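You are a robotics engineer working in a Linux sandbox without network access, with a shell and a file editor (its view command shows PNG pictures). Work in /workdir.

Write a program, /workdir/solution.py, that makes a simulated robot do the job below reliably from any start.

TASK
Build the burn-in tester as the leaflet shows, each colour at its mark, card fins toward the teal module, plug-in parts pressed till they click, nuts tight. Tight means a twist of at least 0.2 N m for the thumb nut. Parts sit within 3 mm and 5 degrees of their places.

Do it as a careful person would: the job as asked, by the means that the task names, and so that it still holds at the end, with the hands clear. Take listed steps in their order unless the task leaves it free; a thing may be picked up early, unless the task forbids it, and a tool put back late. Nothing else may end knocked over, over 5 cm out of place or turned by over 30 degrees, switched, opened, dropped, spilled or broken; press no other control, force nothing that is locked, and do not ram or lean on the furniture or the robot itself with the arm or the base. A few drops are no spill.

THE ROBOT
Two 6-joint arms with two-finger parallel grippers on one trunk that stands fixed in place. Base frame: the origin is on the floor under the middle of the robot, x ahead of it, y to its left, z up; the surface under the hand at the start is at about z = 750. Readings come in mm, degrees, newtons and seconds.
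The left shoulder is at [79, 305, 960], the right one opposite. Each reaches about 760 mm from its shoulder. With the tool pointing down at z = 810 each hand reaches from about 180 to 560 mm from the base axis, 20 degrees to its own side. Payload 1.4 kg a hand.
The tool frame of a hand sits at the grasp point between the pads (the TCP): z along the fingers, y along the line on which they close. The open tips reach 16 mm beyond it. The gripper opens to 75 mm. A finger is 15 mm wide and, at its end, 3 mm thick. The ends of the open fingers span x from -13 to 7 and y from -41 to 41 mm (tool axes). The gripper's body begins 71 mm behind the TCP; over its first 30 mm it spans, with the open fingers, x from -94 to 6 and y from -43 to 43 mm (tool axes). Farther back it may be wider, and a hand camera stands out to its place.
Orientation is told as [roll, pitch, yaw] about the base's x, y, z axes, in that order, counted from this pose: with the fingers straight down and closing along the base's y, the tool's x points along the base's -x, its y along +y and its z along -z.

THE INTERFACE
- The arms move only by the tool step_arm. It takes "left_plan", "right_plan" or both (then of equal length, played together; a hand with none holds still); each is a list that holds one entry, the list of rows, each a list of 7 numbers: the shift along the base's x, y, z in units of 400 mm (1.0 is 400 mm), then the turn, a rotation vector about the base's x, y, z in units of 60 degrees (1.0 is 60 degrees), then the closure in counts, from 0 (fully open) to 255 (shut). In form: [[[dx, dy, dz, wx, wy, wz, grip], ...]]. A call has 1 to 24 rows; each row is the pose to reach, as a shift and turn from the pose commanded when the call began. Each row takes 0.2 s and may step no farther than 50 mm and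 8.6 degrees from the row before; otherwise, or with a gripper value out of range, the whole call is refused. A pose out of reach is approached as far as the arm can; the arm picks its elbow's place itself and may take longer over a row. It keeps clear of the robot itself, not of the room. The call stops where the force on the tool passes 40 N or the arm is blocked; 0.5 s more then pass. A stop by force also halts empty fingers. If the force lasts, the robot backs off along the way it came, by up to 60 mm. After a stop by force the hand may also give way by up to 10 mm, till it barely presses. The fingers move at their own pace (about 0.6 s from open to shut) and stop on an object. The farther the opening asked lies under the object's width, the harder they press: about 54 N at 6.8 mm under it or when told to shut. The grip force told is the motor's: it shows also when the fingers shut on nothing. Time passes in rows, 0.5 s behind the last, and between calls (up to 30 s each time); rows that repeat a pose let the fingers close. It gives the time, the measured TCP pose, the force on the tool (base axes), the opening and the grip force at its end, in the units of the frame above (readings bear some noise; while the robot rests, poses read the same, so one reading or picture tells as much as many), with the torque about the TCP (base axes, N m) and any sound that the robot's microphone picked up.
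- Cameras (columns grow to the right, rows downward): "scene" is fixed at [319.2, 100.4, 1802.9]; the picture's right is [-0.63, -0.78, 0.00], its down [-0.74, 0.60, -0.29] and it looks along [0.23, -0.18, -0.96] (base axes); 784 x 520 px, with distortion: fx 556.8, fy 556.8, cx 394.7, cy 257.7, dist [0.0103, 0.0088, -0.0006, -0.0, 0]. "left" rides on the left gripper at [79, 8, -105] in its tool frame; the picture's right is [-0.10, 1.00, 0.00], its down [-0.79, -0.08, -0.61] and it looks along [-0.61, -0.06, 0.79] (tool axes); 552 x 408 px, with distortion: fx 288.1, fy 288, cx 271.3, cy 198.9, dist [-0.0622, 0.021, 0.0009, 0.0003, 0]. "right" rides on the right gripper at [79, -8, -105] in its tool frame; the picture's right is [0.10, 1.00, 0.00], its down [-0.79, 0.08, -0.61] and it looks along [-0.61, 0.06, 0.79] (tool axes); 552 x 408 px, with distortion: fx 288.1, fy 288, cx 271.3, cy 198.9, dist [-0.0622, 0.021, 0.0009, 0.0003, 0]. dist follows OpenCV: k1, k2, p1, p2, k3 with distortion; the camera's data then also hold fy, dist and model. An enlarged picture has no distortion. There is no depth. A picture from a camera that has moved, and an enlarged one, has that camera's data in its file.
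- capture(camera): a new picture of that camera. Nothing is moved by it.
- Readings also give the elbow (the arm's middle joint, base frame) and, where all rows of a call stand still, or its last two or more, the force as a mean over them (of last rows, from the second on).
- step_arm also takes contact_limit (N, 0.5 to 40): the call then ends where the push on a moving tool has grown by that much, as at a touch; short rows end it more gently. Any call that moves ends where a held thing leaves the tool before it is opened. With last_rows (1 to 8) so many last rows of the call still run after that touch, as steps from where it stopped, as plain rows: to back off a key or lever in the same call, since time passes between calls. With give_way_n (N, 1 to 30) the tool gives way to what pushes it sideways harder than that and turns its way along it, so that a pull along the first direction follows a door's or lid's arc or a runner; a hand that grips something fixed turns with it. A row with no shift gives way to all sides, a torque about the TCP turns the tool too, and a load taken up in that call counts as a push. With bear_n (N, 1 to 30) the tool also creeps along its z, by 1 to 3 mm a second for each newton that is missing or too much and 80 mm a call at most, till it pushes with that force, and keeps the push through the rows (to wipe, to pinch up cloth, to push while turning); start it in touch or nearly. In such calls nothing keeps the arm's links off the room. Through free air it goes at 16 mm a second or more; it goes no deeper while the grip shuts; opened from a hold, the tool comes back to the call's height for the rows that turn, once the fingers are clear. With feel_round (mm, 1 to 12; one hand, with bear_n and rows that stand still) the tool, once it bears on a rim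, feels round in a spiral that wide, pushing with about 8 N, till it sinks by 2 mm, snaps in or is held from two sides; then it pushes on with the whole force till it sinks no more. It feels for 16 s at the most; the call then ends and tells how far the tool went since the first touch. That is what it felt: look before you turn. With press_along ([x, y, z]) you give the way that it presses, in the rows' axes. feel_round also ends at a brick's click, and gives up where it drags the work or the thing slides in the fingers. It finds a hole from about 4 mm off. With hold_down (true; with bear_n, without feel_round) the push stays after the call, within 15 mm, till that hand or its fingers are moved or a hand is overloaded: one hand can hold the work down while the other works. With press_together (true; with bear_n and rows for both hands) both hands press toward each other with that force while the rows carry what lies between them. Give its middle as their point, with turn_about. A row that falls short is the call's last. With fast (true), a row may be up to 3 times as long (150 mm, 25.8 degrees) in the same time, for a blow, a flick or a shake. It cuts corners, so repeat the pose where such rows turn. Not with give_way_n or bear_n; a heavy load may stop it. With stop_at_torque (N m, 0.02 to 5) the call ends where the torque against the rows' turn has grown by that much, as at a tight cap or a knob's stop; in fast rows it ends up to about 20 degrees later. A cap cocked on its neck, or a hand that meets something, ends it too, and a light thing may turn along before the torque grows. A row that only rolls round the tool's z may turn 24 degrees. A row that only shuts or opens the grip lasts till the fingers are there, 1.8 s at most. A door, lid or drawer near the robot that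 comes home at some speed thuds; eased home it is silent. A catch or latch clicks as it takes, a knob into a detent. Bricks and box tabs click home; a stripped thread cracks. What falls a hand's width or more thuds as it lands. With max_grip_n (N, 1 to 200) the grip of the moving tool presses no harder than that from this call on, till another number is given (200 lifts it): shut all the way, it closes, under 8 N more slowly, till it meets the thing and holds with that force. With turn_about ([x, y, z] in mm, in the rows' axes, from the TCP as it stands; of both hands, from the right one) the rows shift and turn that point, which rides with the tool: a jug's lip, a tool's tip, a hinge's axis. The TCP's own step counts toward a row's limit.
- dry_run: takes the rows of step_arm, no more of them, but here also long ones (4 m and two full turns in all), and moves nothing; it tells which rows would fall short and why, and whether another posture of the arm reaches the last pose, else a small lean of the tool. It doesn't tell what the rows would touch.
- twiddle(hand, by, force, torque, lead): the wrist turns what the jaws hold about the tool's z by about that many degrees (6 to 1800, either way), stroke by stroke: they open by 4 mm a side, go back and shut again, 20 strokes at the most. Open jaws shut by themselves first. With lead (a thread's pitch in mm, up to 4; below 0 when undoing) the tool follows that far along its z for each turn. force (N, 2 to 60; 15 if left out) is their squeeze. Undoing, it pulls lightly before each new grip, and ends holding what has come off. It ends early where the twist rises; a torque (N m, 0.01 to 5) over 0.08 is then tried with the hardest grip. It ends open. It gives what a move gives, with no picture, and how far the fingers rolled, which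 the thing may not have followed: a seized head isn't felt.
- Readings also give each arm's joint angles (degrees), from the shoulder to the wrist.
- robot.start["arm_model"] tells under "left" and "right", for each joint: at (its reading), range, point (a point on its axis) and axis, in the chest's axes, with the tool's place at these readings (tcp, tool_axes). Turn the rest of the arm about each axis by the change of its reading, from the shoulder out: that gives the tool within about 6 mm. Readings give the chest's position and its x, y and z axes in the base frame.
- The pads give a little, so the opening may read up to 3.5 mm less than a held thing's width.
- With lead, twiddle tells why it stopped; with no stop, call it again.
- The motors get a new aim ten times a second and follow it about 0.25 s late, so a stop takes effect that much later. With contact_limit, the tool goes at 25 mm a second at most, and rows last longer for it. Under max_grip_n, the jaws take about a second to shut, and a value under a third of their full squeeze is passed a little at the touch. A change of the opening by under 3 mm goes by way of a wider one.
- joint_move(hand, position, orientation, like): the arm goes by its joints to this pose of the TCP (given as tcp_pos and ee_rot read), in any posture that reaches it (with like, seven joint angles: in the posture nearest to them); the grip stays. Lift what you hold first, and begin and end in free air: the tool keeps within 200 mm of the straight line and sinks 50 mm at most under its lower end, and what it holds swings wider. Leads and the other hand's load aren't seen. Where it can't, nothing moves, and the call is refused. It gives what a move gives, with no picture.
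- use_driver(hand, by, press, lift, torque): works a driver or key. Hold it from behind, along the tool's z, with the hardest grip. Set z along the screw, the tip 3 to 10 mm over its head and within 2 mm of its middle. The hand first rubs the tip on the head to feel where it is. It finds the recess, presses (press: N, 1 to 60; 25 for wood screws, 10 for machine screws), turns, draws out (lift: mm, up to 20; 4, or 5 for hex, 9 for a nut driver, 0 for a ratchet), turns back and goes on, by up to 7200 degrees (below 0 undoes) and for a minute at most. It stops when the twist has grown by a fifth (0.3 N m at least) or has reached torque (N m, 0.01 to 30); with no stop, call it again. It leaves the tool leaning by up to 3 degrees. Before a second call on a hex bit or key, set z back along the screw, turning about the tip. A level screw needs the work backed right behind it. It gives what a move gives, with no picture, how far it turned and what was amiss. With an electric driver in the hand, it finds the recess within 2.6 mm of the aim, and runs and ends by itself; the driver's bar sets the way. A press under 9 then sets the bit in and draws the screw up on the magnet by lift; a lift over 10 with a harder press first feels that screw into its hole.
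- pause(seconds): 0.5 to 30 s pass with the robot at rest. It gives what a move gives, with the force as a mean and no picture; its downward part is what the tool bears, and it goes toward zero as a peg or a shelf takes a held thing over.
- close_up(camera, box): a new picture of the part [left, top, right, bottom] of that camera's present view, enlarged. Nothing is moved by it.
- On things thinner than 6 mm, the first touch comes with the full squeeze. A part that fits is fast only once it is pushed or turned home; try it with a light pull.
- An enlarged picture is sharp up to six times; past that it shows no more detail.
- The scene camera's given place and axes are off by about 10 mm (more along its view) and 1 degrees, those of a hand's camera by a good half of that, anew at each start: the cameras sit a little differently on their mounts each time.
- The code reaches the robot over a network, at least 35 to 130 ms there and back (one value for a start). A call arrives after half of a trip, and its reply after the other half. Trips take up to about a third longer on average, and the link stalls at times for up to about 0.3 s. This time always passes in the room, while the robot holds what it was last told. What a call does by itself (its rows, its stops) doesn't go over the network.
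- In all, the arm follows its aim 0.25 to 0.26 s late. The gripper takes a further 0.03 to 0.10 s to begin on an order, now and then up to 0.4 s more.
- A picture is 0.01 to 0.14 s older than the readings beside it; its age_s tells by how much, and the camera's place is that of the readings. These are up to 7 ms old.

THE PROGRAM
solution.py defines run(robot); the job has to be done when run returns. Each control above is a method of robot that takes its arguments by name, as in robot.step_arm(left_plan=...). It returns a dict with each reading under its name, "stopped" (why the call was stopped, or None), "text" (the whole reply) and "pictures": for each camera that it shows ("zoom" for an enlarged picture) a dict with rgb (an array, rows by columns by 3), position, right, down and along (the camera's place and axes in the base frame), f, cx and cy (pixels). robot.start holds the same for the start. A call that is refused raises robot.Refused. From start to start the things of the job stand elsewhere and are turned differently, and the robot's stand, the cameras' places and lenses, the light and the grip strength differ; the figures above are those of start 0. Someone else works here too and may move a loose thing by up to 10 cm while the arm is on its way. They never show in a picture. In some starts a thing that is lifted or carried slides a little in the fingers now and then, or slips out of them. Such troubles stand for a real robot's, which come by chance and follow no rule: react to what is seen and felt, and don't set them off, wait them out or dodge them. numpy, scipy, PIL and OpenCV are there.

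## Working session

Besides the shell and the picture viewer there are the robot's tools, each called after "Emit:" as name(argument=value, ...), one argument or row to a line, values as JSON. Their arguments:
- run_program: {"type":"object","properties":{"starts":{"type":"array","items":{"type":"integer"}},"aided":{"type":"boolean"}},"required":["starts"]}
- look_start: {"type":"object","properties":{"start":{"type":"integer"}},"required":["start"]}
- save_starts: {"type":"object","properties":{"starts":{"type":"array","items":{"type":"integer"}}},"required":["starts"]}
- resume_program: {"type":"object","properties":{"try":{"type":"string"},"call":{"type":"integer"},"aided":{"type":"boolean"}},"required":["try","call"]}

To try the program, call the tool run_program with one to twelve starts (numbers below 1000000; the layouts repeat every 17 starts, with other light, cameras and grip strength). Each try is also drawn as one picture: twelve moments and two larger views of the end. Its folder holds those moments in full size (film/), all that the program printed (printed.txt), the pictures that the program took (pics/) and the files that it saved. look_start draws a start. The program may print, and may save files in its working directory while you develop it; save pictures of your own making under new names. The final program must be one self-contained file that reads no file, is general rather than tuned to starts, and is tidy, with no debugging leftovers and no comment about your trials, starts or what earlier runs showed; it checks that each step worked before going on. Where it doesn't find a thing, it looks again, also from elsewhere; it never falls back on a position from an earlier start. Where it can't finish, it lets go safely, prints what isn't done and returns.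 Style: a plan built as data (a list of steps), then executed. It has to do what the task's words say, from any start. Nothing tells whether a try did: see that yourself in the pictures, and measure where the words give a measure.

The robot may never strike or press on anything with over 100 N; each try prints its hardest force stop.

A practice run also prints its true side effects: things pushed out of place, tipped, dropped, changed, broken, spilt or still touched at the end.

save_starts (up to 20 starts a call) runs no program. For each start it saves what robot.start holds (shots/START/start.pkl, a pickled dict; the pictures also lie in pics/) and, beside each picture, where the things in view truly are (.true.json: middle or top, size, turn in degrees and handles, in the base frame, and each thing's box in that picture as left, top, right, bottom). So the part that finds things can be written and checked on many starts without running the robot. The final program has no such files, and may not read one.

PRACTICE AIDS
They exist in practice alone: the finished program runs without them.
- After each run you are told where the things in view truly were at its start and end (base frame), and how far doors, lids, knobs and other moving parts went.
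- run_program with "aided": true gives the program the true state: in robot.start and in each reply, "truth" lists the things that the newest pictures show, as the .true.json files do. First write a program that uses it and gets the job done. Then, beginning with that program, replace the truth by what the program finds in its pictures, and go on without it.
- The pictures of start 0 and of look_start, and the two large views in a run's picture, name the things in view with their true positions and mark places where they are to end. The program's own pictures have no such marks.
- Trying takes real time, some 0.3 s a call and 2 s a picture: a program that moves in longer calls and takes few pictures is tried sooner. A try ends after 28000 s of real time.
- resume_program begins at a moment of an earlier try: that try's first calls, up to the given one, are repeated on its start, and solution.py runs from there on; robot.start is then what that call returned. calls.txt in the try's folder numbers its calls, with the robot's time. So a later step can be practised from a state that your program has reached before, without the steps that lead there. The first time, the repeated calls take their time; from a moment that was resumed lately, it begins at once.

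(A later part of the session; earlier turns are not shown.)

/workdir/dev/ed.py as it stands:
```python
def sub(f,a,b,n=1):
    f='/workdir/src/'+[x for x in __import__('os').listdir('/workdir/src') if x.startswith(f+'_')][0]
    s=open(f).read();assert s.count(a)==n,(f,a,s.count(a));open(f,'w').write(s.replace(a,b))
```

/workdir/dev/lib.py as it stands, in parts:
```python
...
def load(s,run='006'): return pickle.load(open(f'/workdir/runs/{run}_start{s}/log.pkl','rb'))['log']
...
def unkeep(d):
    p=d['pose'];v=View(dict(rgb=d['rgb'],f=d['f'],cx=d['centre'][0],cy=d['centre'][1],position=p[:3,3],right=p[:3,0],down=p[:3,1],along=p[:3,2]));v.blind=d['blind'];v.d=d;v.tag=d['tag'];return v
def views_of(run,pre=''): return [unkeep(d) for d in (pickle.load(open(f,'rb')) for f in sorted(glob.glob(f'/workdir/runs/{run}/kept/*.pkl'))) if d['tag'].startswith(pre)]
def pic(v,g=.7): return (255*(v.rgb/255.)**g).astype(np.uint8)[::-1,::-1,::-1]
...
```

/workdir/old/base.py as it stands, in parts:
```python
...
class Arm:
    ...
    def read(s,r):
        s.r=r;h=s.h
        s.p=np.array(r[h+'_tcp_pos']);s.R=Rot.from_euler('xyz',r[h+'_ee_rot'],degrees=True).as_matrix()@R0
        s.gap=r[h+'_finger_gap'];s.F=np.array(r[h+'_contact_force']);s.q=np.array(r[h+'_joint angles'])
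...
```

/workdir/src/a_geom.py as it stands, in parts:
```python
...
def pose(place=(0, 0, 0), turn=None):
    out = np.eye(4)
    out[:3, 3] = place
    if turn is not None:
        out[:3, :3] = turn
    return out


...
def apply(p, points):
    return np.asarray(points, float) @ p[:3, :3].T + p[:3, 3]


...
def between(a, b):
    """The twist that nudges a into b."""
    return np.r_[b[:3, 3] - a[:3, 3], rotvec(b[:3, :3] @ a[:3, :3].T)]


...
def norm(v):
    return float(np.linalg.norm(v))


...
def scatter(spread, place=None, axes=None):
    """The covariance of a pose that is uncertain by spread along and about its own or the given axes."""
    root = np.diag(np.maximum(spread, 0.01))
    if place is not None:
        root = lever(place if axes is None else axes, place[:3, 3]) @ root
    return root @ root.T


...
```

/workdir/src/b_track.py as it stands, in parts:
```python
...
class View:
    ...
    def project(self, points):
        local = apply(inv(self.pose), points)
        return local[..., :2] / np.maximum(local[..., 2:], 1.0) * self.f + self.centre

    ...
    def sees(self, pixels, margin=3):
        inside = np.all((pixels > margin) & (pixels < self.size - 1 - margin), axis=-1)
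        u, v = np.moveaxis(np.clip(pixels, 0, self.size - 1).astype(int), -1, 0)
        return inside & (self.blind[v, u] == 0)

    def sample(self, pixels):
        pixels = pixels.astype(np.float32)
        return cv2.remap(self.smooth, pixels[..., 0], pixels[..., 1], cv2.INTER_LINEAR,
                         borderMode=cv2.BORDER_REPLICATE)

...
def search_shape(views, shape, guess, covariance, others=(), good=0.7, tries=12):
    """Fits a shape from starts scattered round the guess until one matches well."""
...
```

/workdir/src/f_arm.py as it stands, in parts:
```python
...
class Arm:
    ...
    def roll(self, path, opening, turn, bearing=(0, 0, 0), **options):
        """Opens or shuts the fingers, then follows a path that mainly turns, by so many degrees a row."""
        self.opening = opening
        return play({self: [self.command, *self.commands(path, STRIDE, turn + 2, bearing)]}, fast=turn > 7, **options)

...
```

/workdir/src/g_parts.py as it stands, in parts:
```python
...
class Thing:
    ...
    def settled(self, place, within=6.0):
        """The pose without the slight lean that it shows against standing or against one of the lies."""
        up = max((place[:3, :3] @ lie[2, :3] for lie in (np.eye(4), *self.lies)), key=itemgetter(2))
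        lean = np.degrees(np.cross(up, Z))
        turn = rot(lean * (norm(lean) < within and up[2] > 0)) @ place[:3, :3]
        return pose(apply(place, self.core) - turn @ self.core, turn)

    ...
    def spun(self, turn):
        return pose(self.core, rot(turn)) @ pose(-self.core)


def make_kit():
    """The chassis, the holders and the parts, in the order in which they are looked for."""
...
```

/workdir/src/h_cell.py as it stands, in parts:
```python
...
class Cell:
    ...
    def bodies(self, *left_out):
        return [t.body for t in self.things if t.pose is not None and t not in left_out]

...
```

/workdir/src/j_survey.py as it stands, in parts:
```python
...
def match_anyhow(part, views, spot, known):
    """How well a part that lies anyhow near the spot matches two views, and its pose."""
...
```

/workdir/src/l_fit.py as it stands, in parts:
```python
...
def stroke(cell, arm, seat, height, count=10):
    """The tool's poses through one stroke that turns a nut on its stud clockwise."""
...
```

```bash
cd /workdir; awk '/STEP 21/{p=1} p' runs/044_start1022/log.txt | grep -vE "miss |resync|locate| chassis [0-9]" | cut -c1-190 | head -60
```

```text
1652 #### STEP 21 fit nut 2 of 2
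1652 CHECKPOINT 21 676
1654 == stage nut right 41 0 [350.0 -310.0 0.0 0.0 0.0 75.0]
1661 inspect nut right 0.76 100 [3.3 -7.5 2.5 -0.2 -0.0 -0.1]
1665  at [0.9 2.1 1.7 0.0 0.1 0.0] [-14.7 -2.5 3.1]
1670  gripped [1.4 -0.9 2.0 0.0 -0.1 0.1] 23.30
1672  lifted 23.30
1682  set down [-0.3 -0.1 2.2 0.1 0.2 -0.3] [-0.7 0.1 4.9] 23.30
1686 ==  nut right 24.50 0 6.00
1690 inspect nut right 0.56 72 [0.2 -1.1 -0.3 0.3 -0.1 1.8]
1693  at [-0.4 0.9 0.5 0.1 0.0 -0.0] [-1.6 -1.0 2.4]
1694  gripped [-0.5 0.3 -0.3 0.1 -0.2 -0.2] 23.20
1696  lifted 23.20
1698 TROUBLE fit nut 2 of 2 the nut slipped out of the fingers
1743  spots nut 0.92 [382.2 -275.7 762.0] 0.36 [370.2 -282.4 762.0] 0.26 [370.1 -210.8 767.6] 0.27 [735.2 -176.5 762.0]
1756   anyhow nut 3.37 1.90 0.93 0.71 [-1.5 -0.3 -0.2 0.5 4.6 7.5] [382.1 -282.1 1.3 -3.7 -0.4 13.1]
1757   anyhow nut 3.44 1.90 0.93 0.74 [-1.5 -0.2 -0.2 0.6 4.3 4.4] [382.1 -282.1 1.3 -3.6 -0.1 18.2]
1757   anyhow nut 3.47 1.91 0.95 0.84 [-1.0 -0.5 1.7 -4.7 1.4 2.1] [382.1 -280.9 18.3 174.7 -2.6 1.7]
1757   anyhow nut 3.48 1.91 0.97 0.84 [-0.9 -0.6 1.7 -4.9 1.7 2.0] [382.1 -280.9 18.3 173.2 23.3 0.3]
1757   anyhow nut 3.45 1.90 0.96 0.82 [-0.8 -0.5 1.5 -4.4 2.2 1.0] [382.1 -281.0 18.4 113.6 134.7 -5.2]
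1758   anyhow nut 2.63 1.89 0.92 0.55 [0.2 4.3 3.1 24.5 -3.8 -4.0] [383.7 -277.7 6.9 20.9 -7.0 -33.2]
1758  FOUND nut 3.48 [382.2 -281.8 761.3] [0.0 0.0 -1.0]
1767 == stage nut right -130 0 [323.5 -286.1 12.6 -90.7 52.4 90.7]
1774 inspect nut right 0.59 76 [-3.7 -1.0 1.1 -0.5 -10.6 1.2]
1778  at [-9.3 1.9 11.1 0.2 0.3 0.1] [-9.2 -0.8 32.0]
1785  gripped [-9.8 3.3 11.1 1.2 0.5 0.8] 0.00
1785 TROUBLE fit nut 2 of 2 the fingers missed the nut
1833  spots nut 0.96 [382.5 -277.7 762.0] 0.25 [365.2 -215.7 767.6] 0.27 [735.2 -176.5 762.0] 0.11 [677.4 -398.8 767.6]
1846   anyhow nut 3.45 1.92 0.98 0.85 [-0.7 -0.5 1.6 -4.5 0.1 7.0] [382.3 -280.6 18.5 174.3 8.7 2.1]
1846   anyhow nut 3.47 1.92 0.99 0.86 [-0.7 -0.4 1.7 -4.8 0.2 6.5] [382.3 -280.7 18.5 -6.7 178.1 -8.4]
1847   anyhow nut 3.42 1.91 0.91 0.76 [-0.7 -0.5 -0.3 -0.7 2.4 7.6] [382.7 -282.0 1.1 -3.9 -2.5 -13.6]
1847   anyhow nut 3.44 1.91 0.91 0.75 [-0.8 -0.1 -0.3 -0.2 2.5 5.8] [382.5 -281.8 1.3 -3.7 0.0 32.1]
1847   anyhow nut 3.38 1.92 0.98 0.78 [-0.6 -0.3 1.4 -3.9 1.2 5.1] [382.4 -280.7 18.7 173.7 22.1 0.4]
1847   anyhow nut 3.41 1.92 0.92 0.74 [-0.6 -0.2 -0.3 0.1 2.5 7.8] [382.5 -282.0 1.2 -3.2 -3.4 -61.8]
1847  FOUND nut 3.47 [382.6 -281.5 761.5] [-0.0 -0.0 -1.0]
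1857 == stage nut right -180 0 [350.0 -310.0 14.1 127.3 -127.3 -0.0]
1863 inspect nut right 0.82 99 [-0.1 0.4 0.2 -1.8 0.3 7.1]
1867  at [1.5 1.0 0.5 0.0 -0.3 0.0] [1.2 0.6 0.0]
1872  gripped [1.0 -0.1 0.5 -0.1 -0.1 -0.1] 23.20
1875  lifted 23.20
1886  set down [-0.5 -0.7 4.8 -0.0 0.3 0.0] [-0.1 0.3 4.7] 23.20
1903 == stage nut right 144 0 [560.0 -77.0 12.6 -69.3 69.3 69.3]
1917 inspect nut right 0.75 90 [-1.5 -1.1 1.2 0.4 1.7 -4.4]
1922  at [5.2 2.9 2.4 0.5 -1.5 0.1] [-2.2 -0.7 3.0]
1945  gripped [1.4 1.6 2.1 0.1 -0.4 -0.1] 23.00
1949  lifted 23.00
1963  set down [-0.6 -0.6 1.3 -0.2 0.4 -0.2] [1.7 -0.2 4.7] 23.00
1972 == stage nut left -38 0 [290.0 170.0 0.0 -0.0 -0.0 -105.0]
1989 inspect nut left 0.72 95 [-0.0 -7.6 1.5 0.1 -0.3 -1.0]
1992  at [0.3 -1.0 -1.5 0.1 0.1 -0.3] [-10.7 3.5 1.9]
1993  gripped [0.2 -0.4 -2.7 0.2 0.1 0.2] 23.20
1995  lifted 23.20
2012  set down [3.4 2.2 -3.2 1.0 -0.5 -0.0] [1.6 1.2 0.3] 23.20
2019 ==  nut right 24.50 0 29.21
2031 inspect nut right 0.75 105 [2.9 0.1 -1.3 2.7 0.4 -1.7]
2034  at [1.0 -1.1 0.5 0.1 -0.0 -0.3] [-5.8 -9.1 2.1]
2037  gripped [0.4 0.1 0.5 -0.2 -0.0 0.0] 24.40
2039  lifted 24.40
2054  in hand 0.56 59 [-0.7 -0.3 -1.7 -0.1 -0.4 -0.0]
2054   loose 0.56 58 [-0.5 -0.3 -1.9 -0.1 -0.1 -0.0]
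```

```bash
cd /workdir; awk '/STEP 21/{p=1} p' runs/044_start1027/log.txt | grep -vE "miss |resync|locate| chassis [0-9]| stroke | twist" | cut -c1-190 | head -80
```

```text
1288 #### STEP 21 fit nut 2 of 2
1288 CHECKPOINT 21 544
1291 == stage nut right 43 0 [440.0 -310.0 0.0 0.0 0.0 60.0]
1298 inspect nut right 0.58 85 [0.1 -4.4 1.9 -0.2 0.0 1.6]
1301  at [1.5 0.3 1.7 -0.2 -0.1 0.1] [-11.3 -2.0 2.2]
1305  gripped [0.5 -0.1 1.2 -0.0 -0.2 0.3] 24.70
1307  lifted 24.70
1315  set down [0.6 -0.6 1.9 -0.1 -0.1 -0.0] [-1.6 0.3 2.8] 24.70
1320 ==  nut right 24.50 0 6.00
1324 inspect nut right 0.88 96 [0.6 0.0 -0.4 0.2 -0.3 4.9]
1327  at [-1.9 0.4 0.1 -0.0 0.6 0.1] [-2.6 -0.2 0.5]
1330  gripped [-0.3 -0.1 0.2 -0.3 -0.1 0.0] 24.30
1332  lifted 24.30
1335 TROUBLE fit nut 2 of 2 the nut slipped out of the fingers
1385  spots nut 0.95 [439.6 -286.4 762.0] 0.27 [434.5 -190.7 767.6] 0.28 [739.9 -188.3 762.0] 0.09 [541.3 386.1 767.6]
1398   anyhow nut 3.53 1.90 0.80 0.89 [0.2 -0.3 -1.4 0.4 0.8 3.1] [438.7 -289.0 -1.3 -1.6 -1.8 3.7]
1398   anyhow nut 3.31 1.90 0.67 0.88 [1.0 -0.5 -0.6 -2.6 -5.5 3.7] [438.3 -288.7 -1.3 0.3 0.9 32.5]
1398   anyhow nut 3.22 1.90 0.80 0.69 [-0.6 0.2 1.0 -5.3 -2.2 6.3] [438.9 -288.5 16.7 99.4 -145.3 0.2]
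1399   anyhow nut 3.32 1.89 0.71 0.87 [0.7 -0.4 -0.6 -2.1 -4.2 5.7] [438.0 -288.9 -1.3 1.3 2.5 83.5]
1399   anyhow nut 2.75 1.88 0.82 0.58 [1.8 4.2 2.7 23.3 -8.1 0.3] [441.4 -285.3 5.3 -4.5 -27.0 95.8]
1400   anyhow nut 2.68 1.88 0.83 0.54 [2.1 4.4 2.6 24.3 -8.3 -3.6] [441.0 -285.3 5.1 19.0 -12.4 -28.9]
1400  FOUND nut 3.53 [438.4 -288.7 755.8] [-0.0 0.0 1.0]
1407 ==  nut right 24.50 0 8.32
1411 inspect nut right 0.91 122 [1.1 -1.4 -0.7 -1.1 -2.4 -0.1]
1414  at [0.8 -0.8 0.9 0.1 0.1 -0.2] [-1.5 0.3 0.9]
1416  gripped [1.3 -0.9 0.7 0.0 -0.1 -0.2] 24.20
1418  lifted 24.20
1430  in hand 0.56 56 [-0.6 0.1 -2.1 -0.2 2.0 0.0]
1430   loose 0.56 55 [-1.4 0.1 -1.3 0.0 0.2 0.0]
1431   loose 0.58 59 [-0.7 0.1 -1.9 -0.2 2.2 0.0]
1436  in hand 0.53 60 [-0.6 0.0 -2.6 -0.1 1.4 0.0]
1436   loose 0.53 59 [-1.1 0.0 -2.1 -0.0 0.4 0.0]
1437   loose 0.53 60 [-0.4 0.0 -2.9 -0.1 1.5 0.0]
1447  settled [0.0 0.0 0.0] [0.3 -0.4 13.8 -0.0 -0.1 -0.1]
1451  on [0.2 -0.6 11.1 -1.2 -0.8 -0.0]
1487  turned 6.23 0.70 24.20
1492  hops 0
1496 #### STEP 22 tighten nut 2 of 2
1496 CHECKPOINT 22 619
1893   eased -8.85 [0.1 -0.1 0.1] [0.9 1.5 1.4] 22.90 
1925   eased 121.12 [-0.1 0.3 0.1] [1.6 1.9 0.4] 23.50 
1931  SEATED nut 0.79 [0.2 0.4 0.3 -0.2 2.8 -0.3]
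1931  RESULT [] [411.4 -120.9 845.6]
1931 #### STEP 23 fit nut 1 of 2
1931 CHECKPOINT 23 675
1935 == stage nut right 51 0 [290.0 140.0 0.0 0.0 0.0 45.0]
1944 inspect nut right 0.62 115 [0.4 -4.2 2.6 -0.4 -0.6 -1.2]
1948  at [0.4 -1.1 1.6 -0.2 0.1 -0.2] [-12.0 -2.2 2.2]
1951  gripped [0.4 -0.8 1.2 0.0 -0.3 -0.1] 23.20
1954  lifted 23.20
1958 TROUBLE fit nut 1 of 2 the nut slipped out of the fingers
1999  spots nut 0.84 [728.3 -54.5 762.0] 0.28 [600.5 -29.2 767.6] 0.26 [768.7 -192.6 767.6] 0.09 [541.0 389.9 767.6]
2014   anyhow nut 3.26 1.81 0.83 0.68 [0.6 -1.1 0.1 -1.2 0.4 3.2] [732.7 -59.4 15.8 179.4 9.7 -1.3]
2014   anyhow nut 3.31 1.82 0.91 0.66 [0.5 -1.1 0.2 -1.4 0.2 3.7] [732.7 -59.4 15.7 -119.5 -133.8 1.5]
2015   anyhow nut 2.77 1.79 0.57 0.53 [0.5 -1.7 0.6 -2.2 -0.7 -1.2] [732.3 -59.4 -2.5 -0.0 1.6 1.1]
2015   anyhow nut 2.73 1.80 0.56 0.53 [0.7 -1.8 0.5 -2.1 -0.7 3.7] [732.3 -59.4 -2.5 0.4 1.7 31.8]
2016   anyhow nut 3.29 1.82 0.89 0.66 [0.6 -1.1 0.1 -1.3 0.1 4.0] [732.7 -59.4 15.7 96.3 -150.7 -0.4]
2016   anyhow nut 2.93 1.80 0.74 0.54 [0.6 -1.8 0.6 -2.3 -0.6 2.6] [732.3 -59.4 -2.5 -0.0 1.7 4.3]
2016  FOUND nut 3.31 [732.6 -59.5 758.7] [0.0 -0.0 -1.0]
2027 TROUBLE fit nut 1 of 2 no hand can bring a nut to its seat
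2056 TROUBLE fit nut 1 of 2 no hand can bring a nut to its seat
2084 TROUBLE fit nut 1 of 2 no hand can bring a nut to its seat
2117 TROUBLE fit nut 1 of 2 no hand can bring a nut to its seat
2149 TROUBLE fit nut 1 of 2 no hand can bring a nut to its seat
2182 TROUBLE fit nut 1 of 2 no hand can bring a nut to its seat
2182 CHECKPOINT fail23 758
2188 END {'name': 'retaining bar', 'centre': [410.0, -32.0, 834.0], 'yaw': -89.0, 'tilt': 0, 'foot_top_z': [829.0, 838.0]}
2188 END {'name': 'fan cartridge', 'centre': [468.0, -67.0, 793.0], 'yaw': -89.0, 'tilt': 0, 'foot_top_z': [763.0, 823.0]}
2188 END {'name': 'fan cartridge', 'centre': [468.0, 5.0, 793.0], 'yaw': -89.0, 'tilt': 0, 'foot_top_z': [763.0, 823.0]}
2188 END {'name': 'plug-in relay', 'centre': [456.0, -137.0, 780.0], 'yaw': -89.0, 'tilt': 0, 'foot_top_z': [763.0, 797.0]}
2188 END {'name': 'plug-in relay', 'centre': [454.0, 75.0, 780.0], 'yaw': -89.0, 'tilt': 1, 'foot_top_z': [763.0, 797.0]}
2188 END {'name': 'power module', 'centre': [351.0, 74.0, 776.0], 'yaw': -89.0, 'tilt': 0, 'foot_top_z': [763.0, 789.0]}
2188 END {'name': 'network module', 'centre': [353.0, -139.0, 776.0], 'yaw': -90.0, 'tilt': 2, 'foot_top_z': [763.0, 790.0]}
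2188 END {'name': 'red computer card', 'centre': [408.0, 20.0, 797.0], 'yaw': -89.0, 'tilt': 0, 'foot_top_z': [765.0, 829.0]}
2188 END {'name': 'yellow computer card', 'centre': [409.0, -6.0, 797.0], 'yaw': -89.0, 'tilt': 0, 'foot_top_z': [765.0, 829.0]}
2188 END {'name': 'green computer card', 'centre': [409.0, -32.0, 797.0], 'yaw': -89.0, 'tilt': 0, 'foot_top_z': [765.0, 829.0]}
2188 END {'name': 'white computer card', 'centre': [409.0, -58.0, 797.0], 'yaw': -89.0, 'tilt': 0, 'foot_top_z': [765.0, 829.0]}
2188 END {'name': 'orange computer card', 'centre': [410.0, -84.0, 797.0], 'yaw': -89.0, 'tilt': 1, 'foot_top_z': [765.0, 829.0]}
2188 END {'name': 'purple blade fuse', 'centre': [339.0, -58.0, 774.0], 'yaw': -89.0, 'tilt': 0, 'foot_top_z': [764.0, 783.0]}
2188 END {'name': 'orange blade fuse', 'centre': [339.0, -32.0, 774.0], 'yaw': -89.0, 'tilt': 0, 'foot_top_z': [764.0, 783.0]}
```

```bash
cd /workdir; awk '/STEP 21/{p=1} p' runs/044_start1030/log.txt | grep -vE "miss |resync|locate| chassis [0-9]| twist" | cut -c1-170 | head -90
```

```text
1536 #### STEP 21 fit nut 2 of 2
1536 CHECKPOINT 21 644
1538 == stage nut right 45 0 [380.0 -310.0 0.0 0.0 0.0 0.0]
1544 inspect nut right 0.71 97 [3.2 0.4 3.0 -0.1 -0.4 0.0]
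1547  at [0.3 0.1 0.8 -0.1 0.0 0.0] [-14.3 -2.7 2.6]
1548  gripped [0.8 0.2 1.2 -0.1 -0.1 0.1] 24.80
1550  lifted 24.80
1558  set down [-1.1 -1.9 2.1 0.2 -0.4 0.1] [-2.2 0.5 6.6] 24.80
1562 ==  nut right 24.50 0 6.00
1565 inspect nut right 0.81 100 [-0.2 0.9 -0.4 -0.1 -0.4 4.5]
1569  at [-0.3 0.5 -0.5 -0.1 0.2 0.0] [0.7 -0.6 1.7]
1570  gripped [-0.0 0.9 -0.8 -0.1 0.1 -0.4] 24.00
1572  lifted 24.00
1582  in hand 0.63 64 [-0.2 -0.0 -0.1 -0.0 0.1 -0.0]
1582   loose 0.63 64 [-0.5 0.0 0.2 -0.1 0.0 -0.0]
1582   loose 0.63 64 [-0.4 0.0 0.1 -0.1 0.3 0.0]
1588  in hand 0.61 58 [-0.1 0.0 -0.5 0.0 -0.0 0.0]
1588   loose 0.60 58 [-0.0 0.1 -0.7 0.0 -0.1 0.0]
1588   loose 0.61 58 [-0.1 0.0 -0.6 0.1 -0.4 0.0]
1592  settled [0.0 0.0 0.0] [-0.4 0.1 13.4 -0.1 0.1 -0.1]
1596  on [-0.4 1.0 5.2 0.1 0.3 0.1]
1631  turned 4.27 0.55 23.80
1636  hops 0
1640 #### STEP 22 tighten nut 2 of 2
1640 CHECKPOINT 22 678
1666  stroke 0 [0.8 -2.1 -0.9 -1.4 0.5 -0.0] 25.00 None
1683  stroke 1 [1.0 -2.4 -1.1 -1.2 0.6 -0.0] 25.20 None
1698  stroke 2 [1.2 -2.1 -0.2 -1.0 0.9 0.2] 23.80 None
1716  stroke 3 [1.4 -3.4 -0.1 -1.5 0.5 -0.0] 23.50 None
1735  stroke 4 [0.7 -2.2 -1.0 -1.5 0.5 -0.0] 23.50 None
1753  stroke 5 [1.5 -3.5 -0.6 -1.6 0.3 -0.3] 23.50 None
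1775  stroke 6 [1.5 -3.3 0.1 -1.3 0.5 0.1] 23.50 None
1797  stroke 7 [1.5 -3.9 0.2 -1.3 0.4 -0.0] 23.50 None
1848  stroke 8 [1.3 -2.7 0.2 -1.7 0.2 -0.0] 23.50 None
1902  stroke 9 [1.5 -3.4 -0.5 -1.6 0.7 -0.0] 23.50 None
1956  stroke 10 [3.5 -11.0 0.4 -3.1 0.1 -0.3] 20.50 None
1956 TROUBLE tighten nut 2 of 2 the fingers missed the nut
2018  stroke 0 [0.8 2.8 -1.2 0.1 -0.2 165.8] 23.50 stopped in row 7 (right hand): the torque grew by the amount asked; the commanded pose is now the measured one
2060   eased 84.47 [0.1 0.1 0.1] [-0.5 -0.2 0.5] 23.00 
2066  SEATED nut 0.92 [0.8 0.3 0.4 2.0 1.4 -0.2]
2066  RESULT [] [400.5 -179.1 845.6]
2066 #### STEP 23 fit nut 1 of 2
2066 CHECKPOINT 23 742
2069 == stage nut right 46 0 [380.0 -310.0 0.0 0.0 0.0 0.0]
2077 inspect nut right 0.69 103 [1.5 -0.7 2.6 -0.1 -0.3 0.6]
2080  at [-1.1 -0.6 0.5 0.1 0.2 -0.0] [-5.7 -0.3 1.2]
2081  gripped [-0.3 -0.6 1.5 0.1 -0.1 -0.0] 23.20
2084  lifted 23.20
2087 TROUBLE fit nut 1 of 2 the nut slipped out of the fingers
2134  spots nut 0.92 [574.2 -264.8 762.0] 0.25 [691.0 -248.0 762.0] 0.26 [518.7 -312.2 767.6] 0.10 [843.2 343.4 767.6]
2149   anyhow nut 3.50 1.74 1.00 0.84 [0.1 1.2 0.3 -0.9 2.3 3.3] [576.9 -267.3 16.0 179.5 1.1 -0.6]
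2149   anyhow nut 3.51 1.74 1.00 0.85 [-0.1 1.0 0.4 -0.1 1.0 3.9] [576.8 -267.3 16.0 23.1 178.3 0.1]
2149   anyhow nut 3.52 1.74 1.00 0.86 [-0.1 1.0 0.3 -0.1 0.9 3.9] [576.8 -267.4 16.0 -99.5 149.6 0.0]
2150   anyhow nut 2.95 1.73 0.85 0.81 [-0.5 0.9 0.3 -0.2 -2.1 -3.3] [570.6 -268.3 13.1 -92.9 103.0 -32.3]
2150   anyhow nut 3.16 1.74 0.81 0.71 [-0.6 0.8 0.5 -1.1 2.1 3.4] [576.7 -267.4 -2.0 -0.4 0.5 1.0]
2151   anyhow nut 3.13 1.74 0.81 0.68 [-0.6 0.8 0.6 -0.9 2.1 3.5] [576.7 -267.4 -2.0 -0.0 0.7 62.3]
2151  FOUND nut 3.52 [576.8 -267.3 758.9] [-0.0 0.0 -1.0]
2163 == stage nut right -166 0 [320.0 -310.0 14.1 142.8 -109.6 -0.0]
2171 inspect nut right 0.93 118 [-0.2 1.2 -0.3 -0.9 1.4 -0.8]
2174  at [2.1 1.1 1.8 0.1 -0.4 -0.2] [-1.5 -0.6 -0.1]
2177  gripped [-0.1 1.0 0.4 -0.0 -0.1 0.2] 23.20
2180  lifted 23.20
2192  set down [-0.7 -0.3 0.9 -0.1 0.2 0.0] [1.5 1.1 5.5] 23.20
2203 == stage nut right -130 0 [323.5 -316.1 12.6 -90.7 52.4 90.7]
2217 inspect nut right 0.79 148 [0.0 0.1 2.7 -0.5 1.4 -2.5]
2220  at [-0.2 0.8 0.4 -0.2 0.3 0.0] [-0.8 1.2 1.2]
2221  gripped [-1.6 -0.6 0.4 -0.6 0.3 0.1] 23.00
2224  lifted 23.00
2234  set down [1.8 -1.2 4.8 0.1 -0.0 0.1] [-3.7 2.6 6.3] 23.00
2243 == stage nut right -38 0 [380.0 110.0 0.0 0.0 0.0 -15.0]
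2254 inspect nut right 0.72 76 [1.1 2.8 1.5 6.1 -2.3 2.7]
2257  at [-0.8 0.8 -0.3 0.1 -0.0 -0.1] [0.3 0.7 2.2]
2258  gripped [-1.7 -0.4 -0.6 -0.1 0.5 0.3] 23.00
2260  lifted 23.00
2276  set down [1.2 -0.1 6.6 -0.0 -0.5 -0.0] [0.0 1.8 3.0] 23.00
2279 ==  nut right 24.50 0 9.27
2291 inspect nut right 0.91 120 [0.8 -0.4 -0.5 -1.9 -2.1 -1.3]
2294  at [1.1 0.6 2.4 0.1 -0.0 -0.1] [1.2 -0.5 1.3]
2296  gripped [-0.1 0.6 0.7 0.1 0.1 0.2] 23.00
2298  lifted 23.00
2310  in hand 0.66 60 [-0.5 -0.1 -1.6 -0.3 1.8 0.0]
2310   loose 0.66 58 [-1.6 0.0 -0.5 -0.2 0.1 0.0]
2311   loose 0.66 60 [-0.9 -0.0 -1.1 -0.3 1.9 0.0]
2316  in hand 0.65 59 [-0.5 -0.1 -1.7 -0.2 1.9 0.0]
2316   loose 0.66 61 [-1.6 0.0 -0.5 -0.2 0.3 -0.0]
2317   loose 0.65 59 [-0.9 -0.0 -1.2 -0.2 1.9 0.0]
2328  settled [0.0 0.0 0.0] [0.1 -1.0 12.9 -0.4 -0.1 -0.1]
2331  on [-0.1 0.3 11.1 -1.4 -1.5 -0.0]
2358  turned 5.38 0.52 23.00
2361  hops 0
```

```bash
cd /workdir; grep -h "slipped" runs/0[234]*/log.txt -H | grep -v "^runs/03[23]\|^runs/043\|042_start10[01]" | cut -c6-100; for s in 1022 1027 1030; do echo == $s; grep -B3 -A1 "left the" runs/044_start$s/trace.txt | cut -c1-330; done
```

```text
031_start38/log.txt:1428 TROUBLE fit bar 1 of 1 the bar slipped out of the fingers
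031_start40/log.txt:1526 TROUBLE fit bar 1 of 1 the bar slipped out of the fingers
034_start17/log.txt: 638 TROUBLE fit bar 1 of 1 the bar slipped out of the fingers
034_start18/log.txt: 514 TROUBLE fit bar 1 of 1 the bar slipped out of the fingers
034_start20/log.txt: 661 TROUBLE fit bar 1 of 1 the bar slipped out of the fingers
034_start22/log.txt: 535 TROUBLE fit bar 1 of 1 the bar slipped out of the fingers
034_start24/log.txt: 441 TROUBLE fit bar 1 of 1 the bar slipped out of the fingers
034_start26/log.txt: 484 TROUBLE fit bar 1 of 1 the bar slipped out of the fingers
034_start29/log.txt: 499 TROUBLE fit bar 1 of 1 the bar slipped out of the fingers
034_start33/log.txt: 512 TROUBLE fit bar 1 of 1 the bar slipped out of the fingers
034_start36/log.txt: 509 TROUBLE fit bar 1 of 1 the bar slipped out of the fingers
035_start59/log.txt:1863 TROUBLE fit nut 1 of 2 the nut slipped out of the fingers
042_start53/log.txt:1185 TROUBLE fit bar 1 of 1 the bar slipped out of the fingers
044_start1019/log.txt:1323 TROUBLE fit bar 1 of 1 the bar slipped out of the fingers
044_start1022/log.txt:1698 TROUBLE fit nut 2 of 2 the nut slipped out of the fingers
044_start1027/log.txt:1335 TROUBLE fit nut 2 of 2 the nut slipped out of the fingers
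044_start1027/log.txt:1958 TROUBLE fit nut 1 of 2 the nut slipped out of the fingers
044_start1030/log.txt:2087 TROUBLE fit nut 1 of 2 the nut slipped out of the fingers
== 1022
695 step_arm {'right_plan': '3 rows to [-0.4, -1.6, -19.8, -0.1, -0.1, -0.7, 124.1]'} -> t927.2 [345.4, -302.2, 765.8] [0.5, -2.1, 78.3] F[-1.6, -1.0, 2.4] T[-0.01, 0.08, 0.03] g38.3/0.0 
696 step_arm {'right_plan': '1 rows to [0.0, 0.0, 0.0, 0.0, 0.0, 0.0, 255.0]', 'max_grip_n': 200} -> t928.3 [345.3, -302.8, 765.0] [0.3, -2.1, 78.2] F[1.4, 0.2, 2.2] T[0.0, -0.03, -0.01] g23.2/52.9 
697 step_arm {'right_plan': '4 rows to [3.8, -0.2, 32.2, 0.1, -0.9, -0.1, 255.0]'} -> t929.7 [344.9, -303.4, 792.3] [0.3, -2.2, 78.2] F[0.4, 0.6, -0.8] T[-0.01, -0.03, -0.03] g23.2/53.1 
698 step_arm {'right_plan': '10 rows to [52.6, 201.6, 91.7, 0.9, 0.3, 48.3, 255.0]'} -> t931.9 [393.3, -197.1, 875.8] [-0.1, -2.8, 105.8] F[4.7, 1.7, -0.2] T[0.0, 0.06, 0.05] g0.0/37.9 stopped in row 8 (right hand): the held thing left the tool; the commanded pose is now the measured one
699 step_arm {'left_plan': '3 rows to [2.3, 0.9, 0.3, 0.4, -0.1, 0.1, 191.4]'} -> t933.3 [183.4, 393.2, 960.8] [-0.6, 3.7, 9.7] F[-0.1, 0.6, -0.6] T[-0.04, -0.01, -0.05] g19.1/0.0 
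== 1027
565 step_arm {'right_plan': '1 rows to [-0.3, 1.0, -3.7, -0.6, 0.1, 0.6, 124.1]'} -> t758.9 [444.1, -302.0, 768.2] [-1.7, -0.6, 64.2] F[-0.2, -0.4, -0.5] T[-0.01, 0.01, -0.01] g38.7/0.0 
566 step_arm {'right_plan': '1 rows to [0.0, 0.0, 0.0, 0.0, 0.0, 0.0, 255.0]', 'max_grip_n': 200} -> t759.9 [443.3, -302.1, 766.9] [-1.5, -0.5, 64.2] F[-1.2, 0.2, 0.1] T[0.01, 0.02, -0.03] g24.3/60.0 
567 step_arm {'right_plan': '5 rows to [2.9, -0.1, 33.8, -0.1, -0.7, -0.0, 255.0]'} -> t761.5 [443.6, -302.2, 792.9] [-1.1, -0.3, 64.3] F[0.3, -0.7, -1.8] T[-0.01, -0.03, 0.0] g24.3/59.6 
568 step_arm {'right_plan': '12 rows to [-37.5, 192.1, 94.8, -0.0, 0.1, 58.6, 255.0]'} -> t763.9 [437.3, -198.5, 885.3] [-1.1, -0.8, 95.9] F[-2.0, -1.4, -0.9] T[0.01, -0.01, 0.05] g0.0/46.1 stopped in row 8 (right hand): the held thing left the tool; the commanded pose is now the measured one
569 step_arm {'left_plan': '3 rows to [2.4, 1.2, 0.4, 0.5, -0.1, 0.2, 191.4]'} -> t765.1 [188.8, 397.5, 960.7] [0.6, 2.6, 11.0] F[-1.4, -0.1, -1.5] T[0.01, -0.02, 0.0] g19.0/0.2 
--
682 step_arm {'right_plan': '1 rows to [3.2, -1.1, -3.0, -0.4, -0.0, -0.5, 124.1]'} -> t1006.7 [734.0, -178.7, 770.5] [2.1, -52.6, 11.6] F[-7.4, -1.1, 1.7] T[0.01, -0.02, -0.01] g38.5/0.1 
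683 step_arm {'right_plan': '1 rows to [0.0, 0.0, 0.0, 0.0, 0.0, 0.0, 255.0]', 'max_grip_n': 200} -> t1007.7 [734.1, -178.5, 770.8] [2.0, -52.7, 11.7] F[-3.4, 0.2, 0.9] T[0.01, -0.04, 0.02] g23.2/59.5 
684 step_arm {'right_plan': '5 rows to [2.1, -0.2, 36.8, 0.1, -0.9, -0.0, 255.0]'} -> t1009.3 [731.0, -179.0, 790.6] [2.1, -51.4, 11.6] F[-3.3, -0.4, -1.3] T[0.03, -0.05, -0.01] g23.2/59.9 
685 step_arm {'right_plan': '24 rows to [-460.2, 322.3, -13.7, 0.1, 0.9, 46.3, 255.0]'} -> t1012.5 [586.8, 10.5, 878.1] [2.7, -51.9, 28.7] F[1.8, 1.7, 0.2] T[0.07, 0.05, 0.05] g0.0/40.9 stopped in row 12 (right hand): the held thing left the tool; the commanded pose is now the measured one
686 step_arm {'left_plan': '3 rows to [0.4, 0.1, 0.0, 0.0, -0.1, -0.1, 191.4]'} -> t1013.7 [189.8, 398.0, 961.0] [0.6, 2.4, 11.1] F[-0.2, 0.7, 0.4] T[0.0, 0.0, -0.04] g19.0/0.0 
== 1030
709 step_arm {'right_plan': '24 rows to [-0.9, -2.0, -1.4, -2.0, -4.9, -147.9, 255.0]', 'fast': False, 'max_grip_n': 18, 'stop_at_torque': 0.17} -> t1046.8 [397.3, -180.4, 856.3] [-3.3, -0.8, -29.3] F[-0.4, 0.4, 0.1] T[0.08, -0.09, 0.17] g23.5/15.9 
710 step_arm {'right_plan': '7 rows to [0.4, 0.4, -1.2, -0.6, -1.7, -44.8, 255.0]', 'fast': False, 'max_grip_n': 18, 'stop_at_torque': 0.17} -> t1050.2 [398.4, -188.5, 855.3] [-2.4, -4.3, -75.2] F[5.7, -1.6, 0.5] T[0.09, 0.02, 0.04] g20.5/16.1 
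711 step_arm {'left_plan': '3 rows to [1.9, 1.3, -0.1, 0.3, -0.0, 0.0, 191.4]'} -> t1051.4 [192.4, 393.0, 962.0] [-1.4, 2.0, 8.6] F[-2.8, -1.1, -2.4] T[0.02, -0.06, -0.05] g19.0/0.0 
712 step_arm {'right_plan': '3 rows to [2.8, -9.4, -0.2, -2.9, 0.5, 0.2, 255.0]'} -> t1052.7 [399.0, -194.6, 854.4] [-3.2, -6.2, -75.3] F[-4.0, -3.4, -0.4] T[0.02, -0.04, 0.05] g8.8/0.6 stopped in row 3 (right hand): the held thing left the tool; the commanded pose is now the measured one
713 step_arm {'right_plan': '1 rows to [0.0, 0.0, 0.0, 0.0, 0.0, 0.0, 191.1]'} -> t1054.6 [401.0, -197.5, 854.7] [-3.0, -6.5, -75.6] F[-0.1, 0.0, -0.5] T[0.0, -0.03, -0.01] g19.0/0.0 
--
747 step_arm {'right_plan': '3 rows to [14.5, -0.1, -14.3, -0.2, -0.2, 0.2, 124.1]'} -> t1103.6 [700.6, -273.2, 762.2] [-1.7, -44.5, 1.4] F[-5.7, -0.3, 1.2] T[0.03, -0.04, -0.03] g38.0/0.1 
748 step_arm {'right_plan': '1 rows to [0.0, 0.0, 0.0, 0.0, 0.0, 0.0, 255.0]', 'max_grip_n': 200} -> t1104.6 [701.4, -273.2, 763.2] [-1.7, -44.8, 1.4] F[-0.3, 0.4, 0.6] T[0.01, 0.0, -0.01] g23.2/57.5 
749 step_arm {'right_plan': '5 rows to [2.5, -0.3, 36.9, 0.1, -0.9, 0.0, 255.0]'} -> t1106.2 [699.3, -273.9, 785.5] [-1.9, -44.7, 1.5] F[4.6, 0.2, -1.4] T[-0.04, -0.07, 0.0] g23.2/58.5 
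750 step_arm {'right_plan': '15 rows to [-335.9, -34.2, -15.0, 0.0, 0.9, -0.4, 255.0]'} -> t1108.7 [530.7, -299.4, 842.2] [-2.1, -44.6, 1.4] F[-1.9, 0.4, -0.5] T[-0.04, 0.03, 0.01] g0.0/44.9 stopped in row 10 (right hand): the held thing left the tool; the commanded pose is now the measured one
751 step_arm {'left_plan': '3 rows to [-1.6, -0.1, -1.0, -0.3, 0.3, -0.3, 191.4]'} -> t1109.9 [191.2, 393.5, 961.2] [-1.5, 2.1, 8.3] F[-0.1, -0.3, 0.1] T[-0.01, -0.05, 0.04] g19.0/0.0 
```

```bash
cd /workdir; cat dev/show.py; cat > /tmp/ex.py <<'E'
from h import *
ims=[]
for s in (1022,1027,1030):
    for v in views_of('044_start%d'%s,'examine'):
        im=pic(v,1.0);h,w=im.shape[:2];ims.append(cv2.resize(im[h//2-130:h//2+130,w//2-150:w//2+150],(300,260)))
print(len(ims))
while len(ims)%4: ims.append(ims[0]*0)
cv2.imwrite('/workdir/pics/m.png',np.vstack([np.hstack(ims[i:i+4]) for i in range(0,len(ims),4)]))
E
dev/py /tmp/ex.py
```

```text
from h import *
run=sys.argv[1];pre=sys.argv[2] if len(sys.argv)>2 else '';sel=eval('np.s_['+sys.argv[3]+']') if len(sys.argv)>3 else np.s_[:]
V=[v for v in views_of(run) if re.search(pre,v.tag)][sel];ims=[]
for v in V:
    im=draw(v,v.d.get('bodies',[]),flip=True);cv2.putText(im,v.tag,(3,14),0,.5,(0,255,255),1);ims.append(im)
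mont(ims,cols=min(3,len(ims)) if len(ims)!=4 else 2,w=520 if len(ims)>4 or len(ims)==3 else 700)
10
```

View /workdir/pics/m.png

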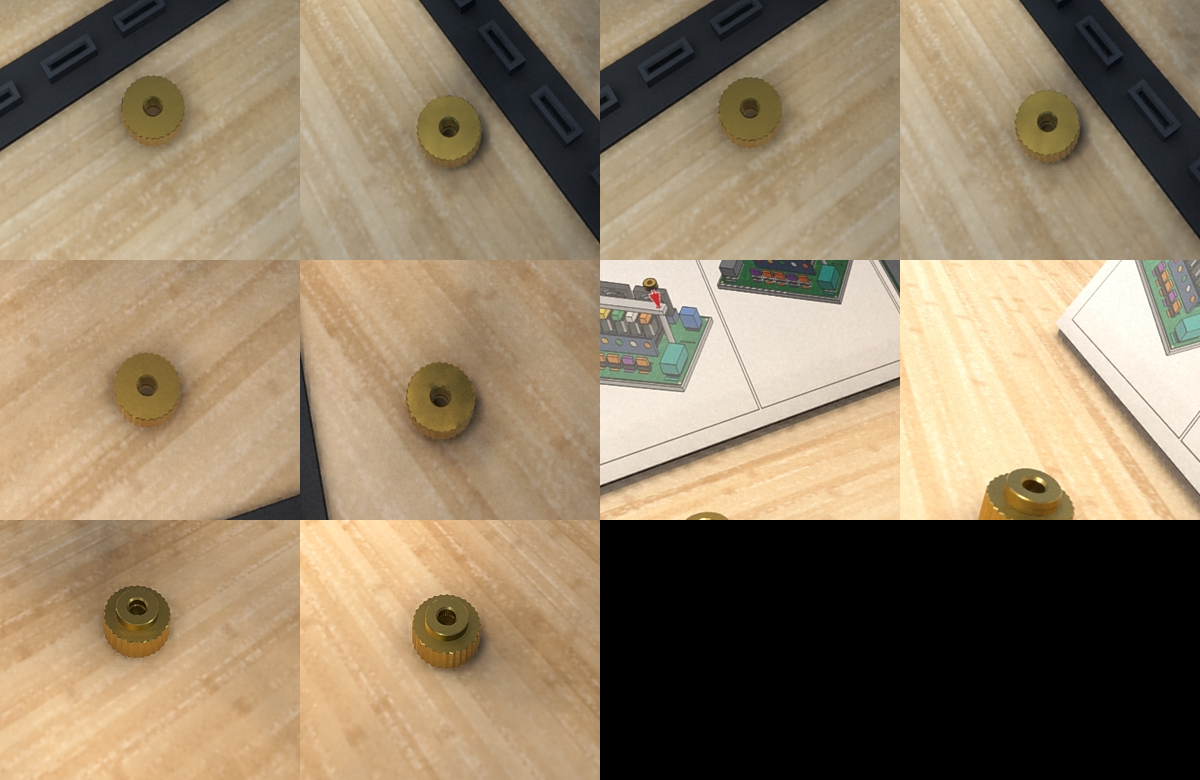

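```bash
cd /workdir; cat > /tmp/col.py <<'E'
from h import *
import glob
def rough(view,place):
    middle=apply(place,(0,0,9))+5*Z
    a=np.radians(np.arange(0,360,10));r=np.arange(5.5,10.6,0.5)
    pts=middle+r[:,None,None]*np.c_[np.cos(a),np.sin(a),0*a]
    px=view.project(pts);ok=view.sees(px).all(0)
    g=view.sample(px).sum(2)[:,ok]
    if ok.sum()<12: return np.nan
    return np.median(np.abs(np.diff(g,axis=0)).sum(0))/g.mean()
out=[]
for f in sorted(glob.glob('/workdir/runs/0[34]*/log.txt')):
    t=open(f).read()
    run=f.split('/')[-2]
    if 'FOUND nut' not in t and not run.startswith(('044','035')): continue
    ast='FOUND nut' in t
    for k in sorted(glob.glob(f'/workdir/runs/{run}/kept/*.pkl'))[-(200 if ast else 14):]:
        d=pickle.load(open(k,'rb'))
        if d['tag']=='inspect nut':
            v=unkeep(d);p=d['bodies'][0][1]
            if abs(p[2,2])>.9: out.append((run,k[-7:-4],p[2,2],rough(v,p),v,p))
a=np.array([(o[2],o[3]) for o in out])
print('up',np.nanpercentile(a[a[:,0]>0,1],(0,50,90,99,100)),(a[:,0]>0).sum())
for o in out:
    if o[2]<0 or o[3]>.15: print(o[:2],round(o[2],2),round(o[3],2))
ims=[]
for o in sorted(out,key=lambda o:-o[3])[:20]:
    v,p=o[4:];c=v.project(apply(p,(0,0,9)));s=int(20*v.f/norm(p[:3,3]-v.pose[:3,3]))
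    im=cv2.resize(cv2.getRectSubPix(v.rgb,(2*s,2*s),tuple(map(float,c)))[::-1,::-1,::-1],(150,150)).copy();cv2.putText(im,'%.2f %+.0f'%(o[3],o[2]),(3,14),0,.5,(255,0,0),1);ims.append(im)
cv2.imwrite('/workdir/pics/m.png',np.vstack([np.hstack(ims[i:i+10]) for i in range(0,20,10)]))
E
time dev/py /tmp/col.py; grep -l "FOUND nut" runs/*/log.txt
```

```text
up [0.03 0.08 0.17 0.53 0.58] 109
('033_start18', '230') 1.0 0.16
('033_start19', '279') 1.0 0.17
('033_start19', '280') 1.0 0.2
('033_start29', '149') -1.0 0.05
('033_start29', '150') -1.0 0.69
('033_start29', '161') -1.0 0.07
('033_start29', '162') -1.0 0.05
('033_start29', '164') 1.0 0.45
('033_start30', '219') -1.0 0.68
('033_start30', '220') -1.0 0.43
('033_start30', '222') 1.0 0.2
('035_start50', '100') 1.0 0.18
('035_start55', '109') 1.0 0.18
('035_start59', '127') -1.0 0.69
('035_start59', '128') -1.0 0.4
('044_start1022', '138') -0.98 0.46
('044_start1022', '151') -1.0 0.09
('044_start1022', '152') -1.0 0.06
('044_start1022', '154') 1.0 0.58
('044_start1022', '177') 1.0 0.49
('044_start1022', '198') 1.0 0.53
('044_start1023', '111') 1.0 0.15
('044_start1026', '118') 1.0 0.21
('044_start1027', '105') 1.0 0.19
('044_start1030', '136') -1.0 0.47
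('044_start1030', '137') -1.0 0.34
runs/033_start18/log.txt
runs/033_start19/log.txt
runs/033_start23/log.txt
runs/033_start24/log.txt
runs/033_start26/log.txt
runs/033_start28/log.txt
runs/033_start29/log.txt
runs/033_start30/log.txt
runs/033_start31/log.txt
runs/035_start59/log.txt
runs/044_start1022/log.txt
runs/044_start1027/log.txt
runs/044_start1030/log.txt
real	0m7.799s
user	0m2.474s
sys	0m2.189s
```

View /workdir/pics/m.png

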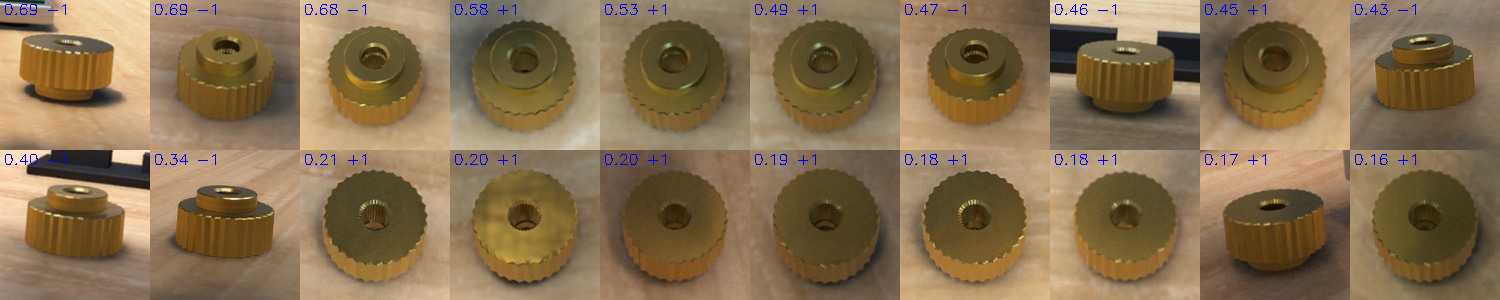

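```bash
cd /workdir; cat > /tmp/ed2.py <<'E'
from ed import sub
sub('j','''def examine(cell, part, spot):''','''def right_way_up(part, view, place):
    """The pose, but turned over for a nut that lies flat if the ring of its collar, seen from above, tells otherwise."""
    face = apply(place, part.core) + 5 * Z
    sight, angles = view.pose[:3, 3] - face, np.radians(np.arange(0, 360, 10))
    pixels = view.project(face + np.arange(5.5, 10.6, 0.5)[:, None, None] * np.c_[np.cos(angles), np.sin(angles), 0 * angles])
    if part.kind != 'nut' or abs(place[2, 2]) < 0.9 or sight[2] < 0.6 * norm(sight) or not view.sees(pixels).all():
        return place
    light = view.sample(pixels).sum(2)
    ringed = np.median(np.abs(np.diff(light, axis=0)).sum(0)) / light.mean()
    log('  ringed', ringed, place[2, 2], sight[2] / norm(sight))
    return place @ part.spun(OVER) if (ringed > 0.36 if place[2, 2] > 0 else ringed < 0.24) else place


def examine(cell, part, spot):''')
sub('j','''    return match_anyhow(part, views, spot, cell.bodies(part))
''','''    merit, place = match_anyhow(part, views, spot, cell.bodies(part))
    for view in views if merit else ():
        place = right_way_up(part, view, place)
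    return merit, place
''')
sub('k','''            place = thing.settled(fit.pose, 6 if thing.astray else 30)
''','''            leaning = norm(between(thing.pose, thing.settled(thing.pose, 30))[3:]) > 1
            place = thing.settled(right_way_up(thing, view, fit.pose) if thing.astray else fit.pose, 6 if leaning else 30)
''')
sub('k','''(1, 1, 0, 0, 0, 1)) > 12 * max(1, thing.misses)''','''(1, 1, 0, 1, 1, 1)) > 12 * max(1, thing.misses)''')
sub('l','''    for count in range(16):
        path = stroke(cell, arm, seat, 0.5)
        nut.strokes += 1
        free = arm.roll(path[1:], 0, 20 if nut.strokes < 9 else 6, max_grip_n=18, stop_at_torque=0.17)
        log(' stroke', count, between(path[-1], arm.pose), arm.gap, arm.stopped)''','''    for _ in range(20):
        path = stroke(cell, arm, seat, 0.5)
        nut.strokes += 1
        way, pace = (path[1:], 20) if nut.strokes < 9 else (path[1:8], 6)  # short and slow near the thread's end
        free = arm.roll(way, 0, pace, max_grip_n=18, stop_at_torque=0.17)
        log(' stroke', nut.strokes, between(way[-1], arm.pose), arm.gap, arm.stopped)''')
sub('l','''    part.lean = lean
''','''    part.lean = lean * (kind != 'bar')
''')
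E
dev/py /tmp/ed2.py; cat > /tmp/col2.py <<'E'
from h import *
import glob
nut=make_kit()[-1]
for f in sorted(glob.glob('/workdir/runs/0[34]*/log.txt')):
    t=open(f).read();run=f.split('/')[-2]
    if 'FOUND nut' not in t: continue
    D=[d for d in (pickle.load(open(k,'rb')) for k in sorted(glob.glob(f'/workdir/runs/{run}/kept/*.pkl'))) if d['tag']=='examine nut']
    F=[l for l in t.split('\n') if 'FOUND nut' in l]
    for l in F:
        m=re.findall(r'\[(.*?)\]',l);mid=np.array(m[0].split(),float);z=np.array(m[1].split(),float)
        print(run,l)
        if abs(z[2])<.9: continue
        p=pose(mid,rot(X*180*(z[2]<0)))@pose(-nut.shape.middle)
        for d in [d for d in D if norm(d['spot']-mid)<25][:2]:
            v=unkeep(d);fit=search_shape([v],nut.shape,p,scatter((2,2,2,1,1,1)));right_way_up(nut,v,fit.pose)
E
dev/py /tmp/col2.py; grep -h " stroke" runs/044*/log.txt | grep -v None | awk '{print $3}' | sort -n | uniq -c
```

```text
033_start18 2716  FOUND nut 3.20 [599.6 -198.7 758.8] [-0.0 -0.0 1.0]
   0   ringed 0.11 1.00 0.77
   0   ringed 0.07 1.00 0.78
033_start19 2605  FOUND nut 2.97 [675.9 -237.7 758.4] [-0.0 0.0 1.0]
   1   ringed 0.12 1.00 0.61
   1   ringed 0.10 1.00 0.63
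033_start23  935  FOUND nut 3.32 [575.1 -254.4 757.6] [0.0 -0.0 1.0]
   1   ringed 0.06 1.00 0.81
   1   ringed 0.05 1.00 0.82
033_start24 1076  FOUND nut 3.42 [694.6 -199.3 758.6] [0.0 -0.0 1.0]
033_start26 1509  FOUND nut 3.06 [516.5 -292.6 766.7] [-1.0 0.0 0.0]
033_start28 2845  FOUND nut 3.38 [488.9 -396.3 760.3] [-0.0 0.0 1.0]
   2   ringed 0.04 1.00 0.93
   2   ringed 0.05 1.00 0.94
033_start29 1008  FOUND nut 2.71 [595.1 -293.8 762.1] [-0.0 -0.0 -1.0]
   3   ringed 0.04 -1.00 0.77
   3   ringed 0.04 -1.00 0.78
033_start29 1142  FOUND nut 3.42 [487.1 -284.0 763.5] [0.4 0.0 -0.9]
   3   ringed 0.04 -1.00 0.93
   3   ringed 0.06 -1.00 0.94
033_start30 2535  FOUND nut 3.63 [539.1 -282.8 759.1] [-0.0 0.0 -1.0]
   3   ringed 0.32 -1.00 0.88
   3   ringed 0.44 -1.00 0.88
033_start31 1372  FOUND nut 3.66 [727.5 -272.1 757.6] [-0.0 0.0 1.0]
035_start59 1913  FOUND nut 3.44 [637.6 -106.0 757.4] [-0.0 -0.0 -1.0]
   4   ringed 0.50 -1.00 0.65
   4   ringed 0.52 -1.00 0.65
044_start1022 1758  FOUND nut 3.48 [382.2 -281.8 761.3] [0.0 0.0 -1.0]
   4   ringed 0.05 -1.00 0.95
   4   ringed 0.07 -1.00 0.95
044_start1022 1847  FOUND nut 3.47 [382.6 -281.5 761.5] [-0.0 -0.0 -1.0]
   4   ringed 0.05 -1.00 0.95
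   4   ringed 0.07 -1.00 0.95
044_start1027 1400  FOUND nut 3.53 [438.4 -288.7 755.8] [-0.0 0.0 1.0]
   5   ringed 0.08 1.00 0.96
   5   ringed 0.14 1.00 0.96
044_start1027 2016  FOUND nut 3.31 [732.6 -59.5 758.7] [0.0 -0.0 -1.0]
044_start1030 2151  FOUND nut 3.52 [576.8 -267.3 758.9] [-0.0 0.0 -1.0]
   5   ringed 0.47 -1.00 0.81
   5   ringed 0.66 -1.00 0.82
      1 0
     13 10
      9 11
      1 12
```

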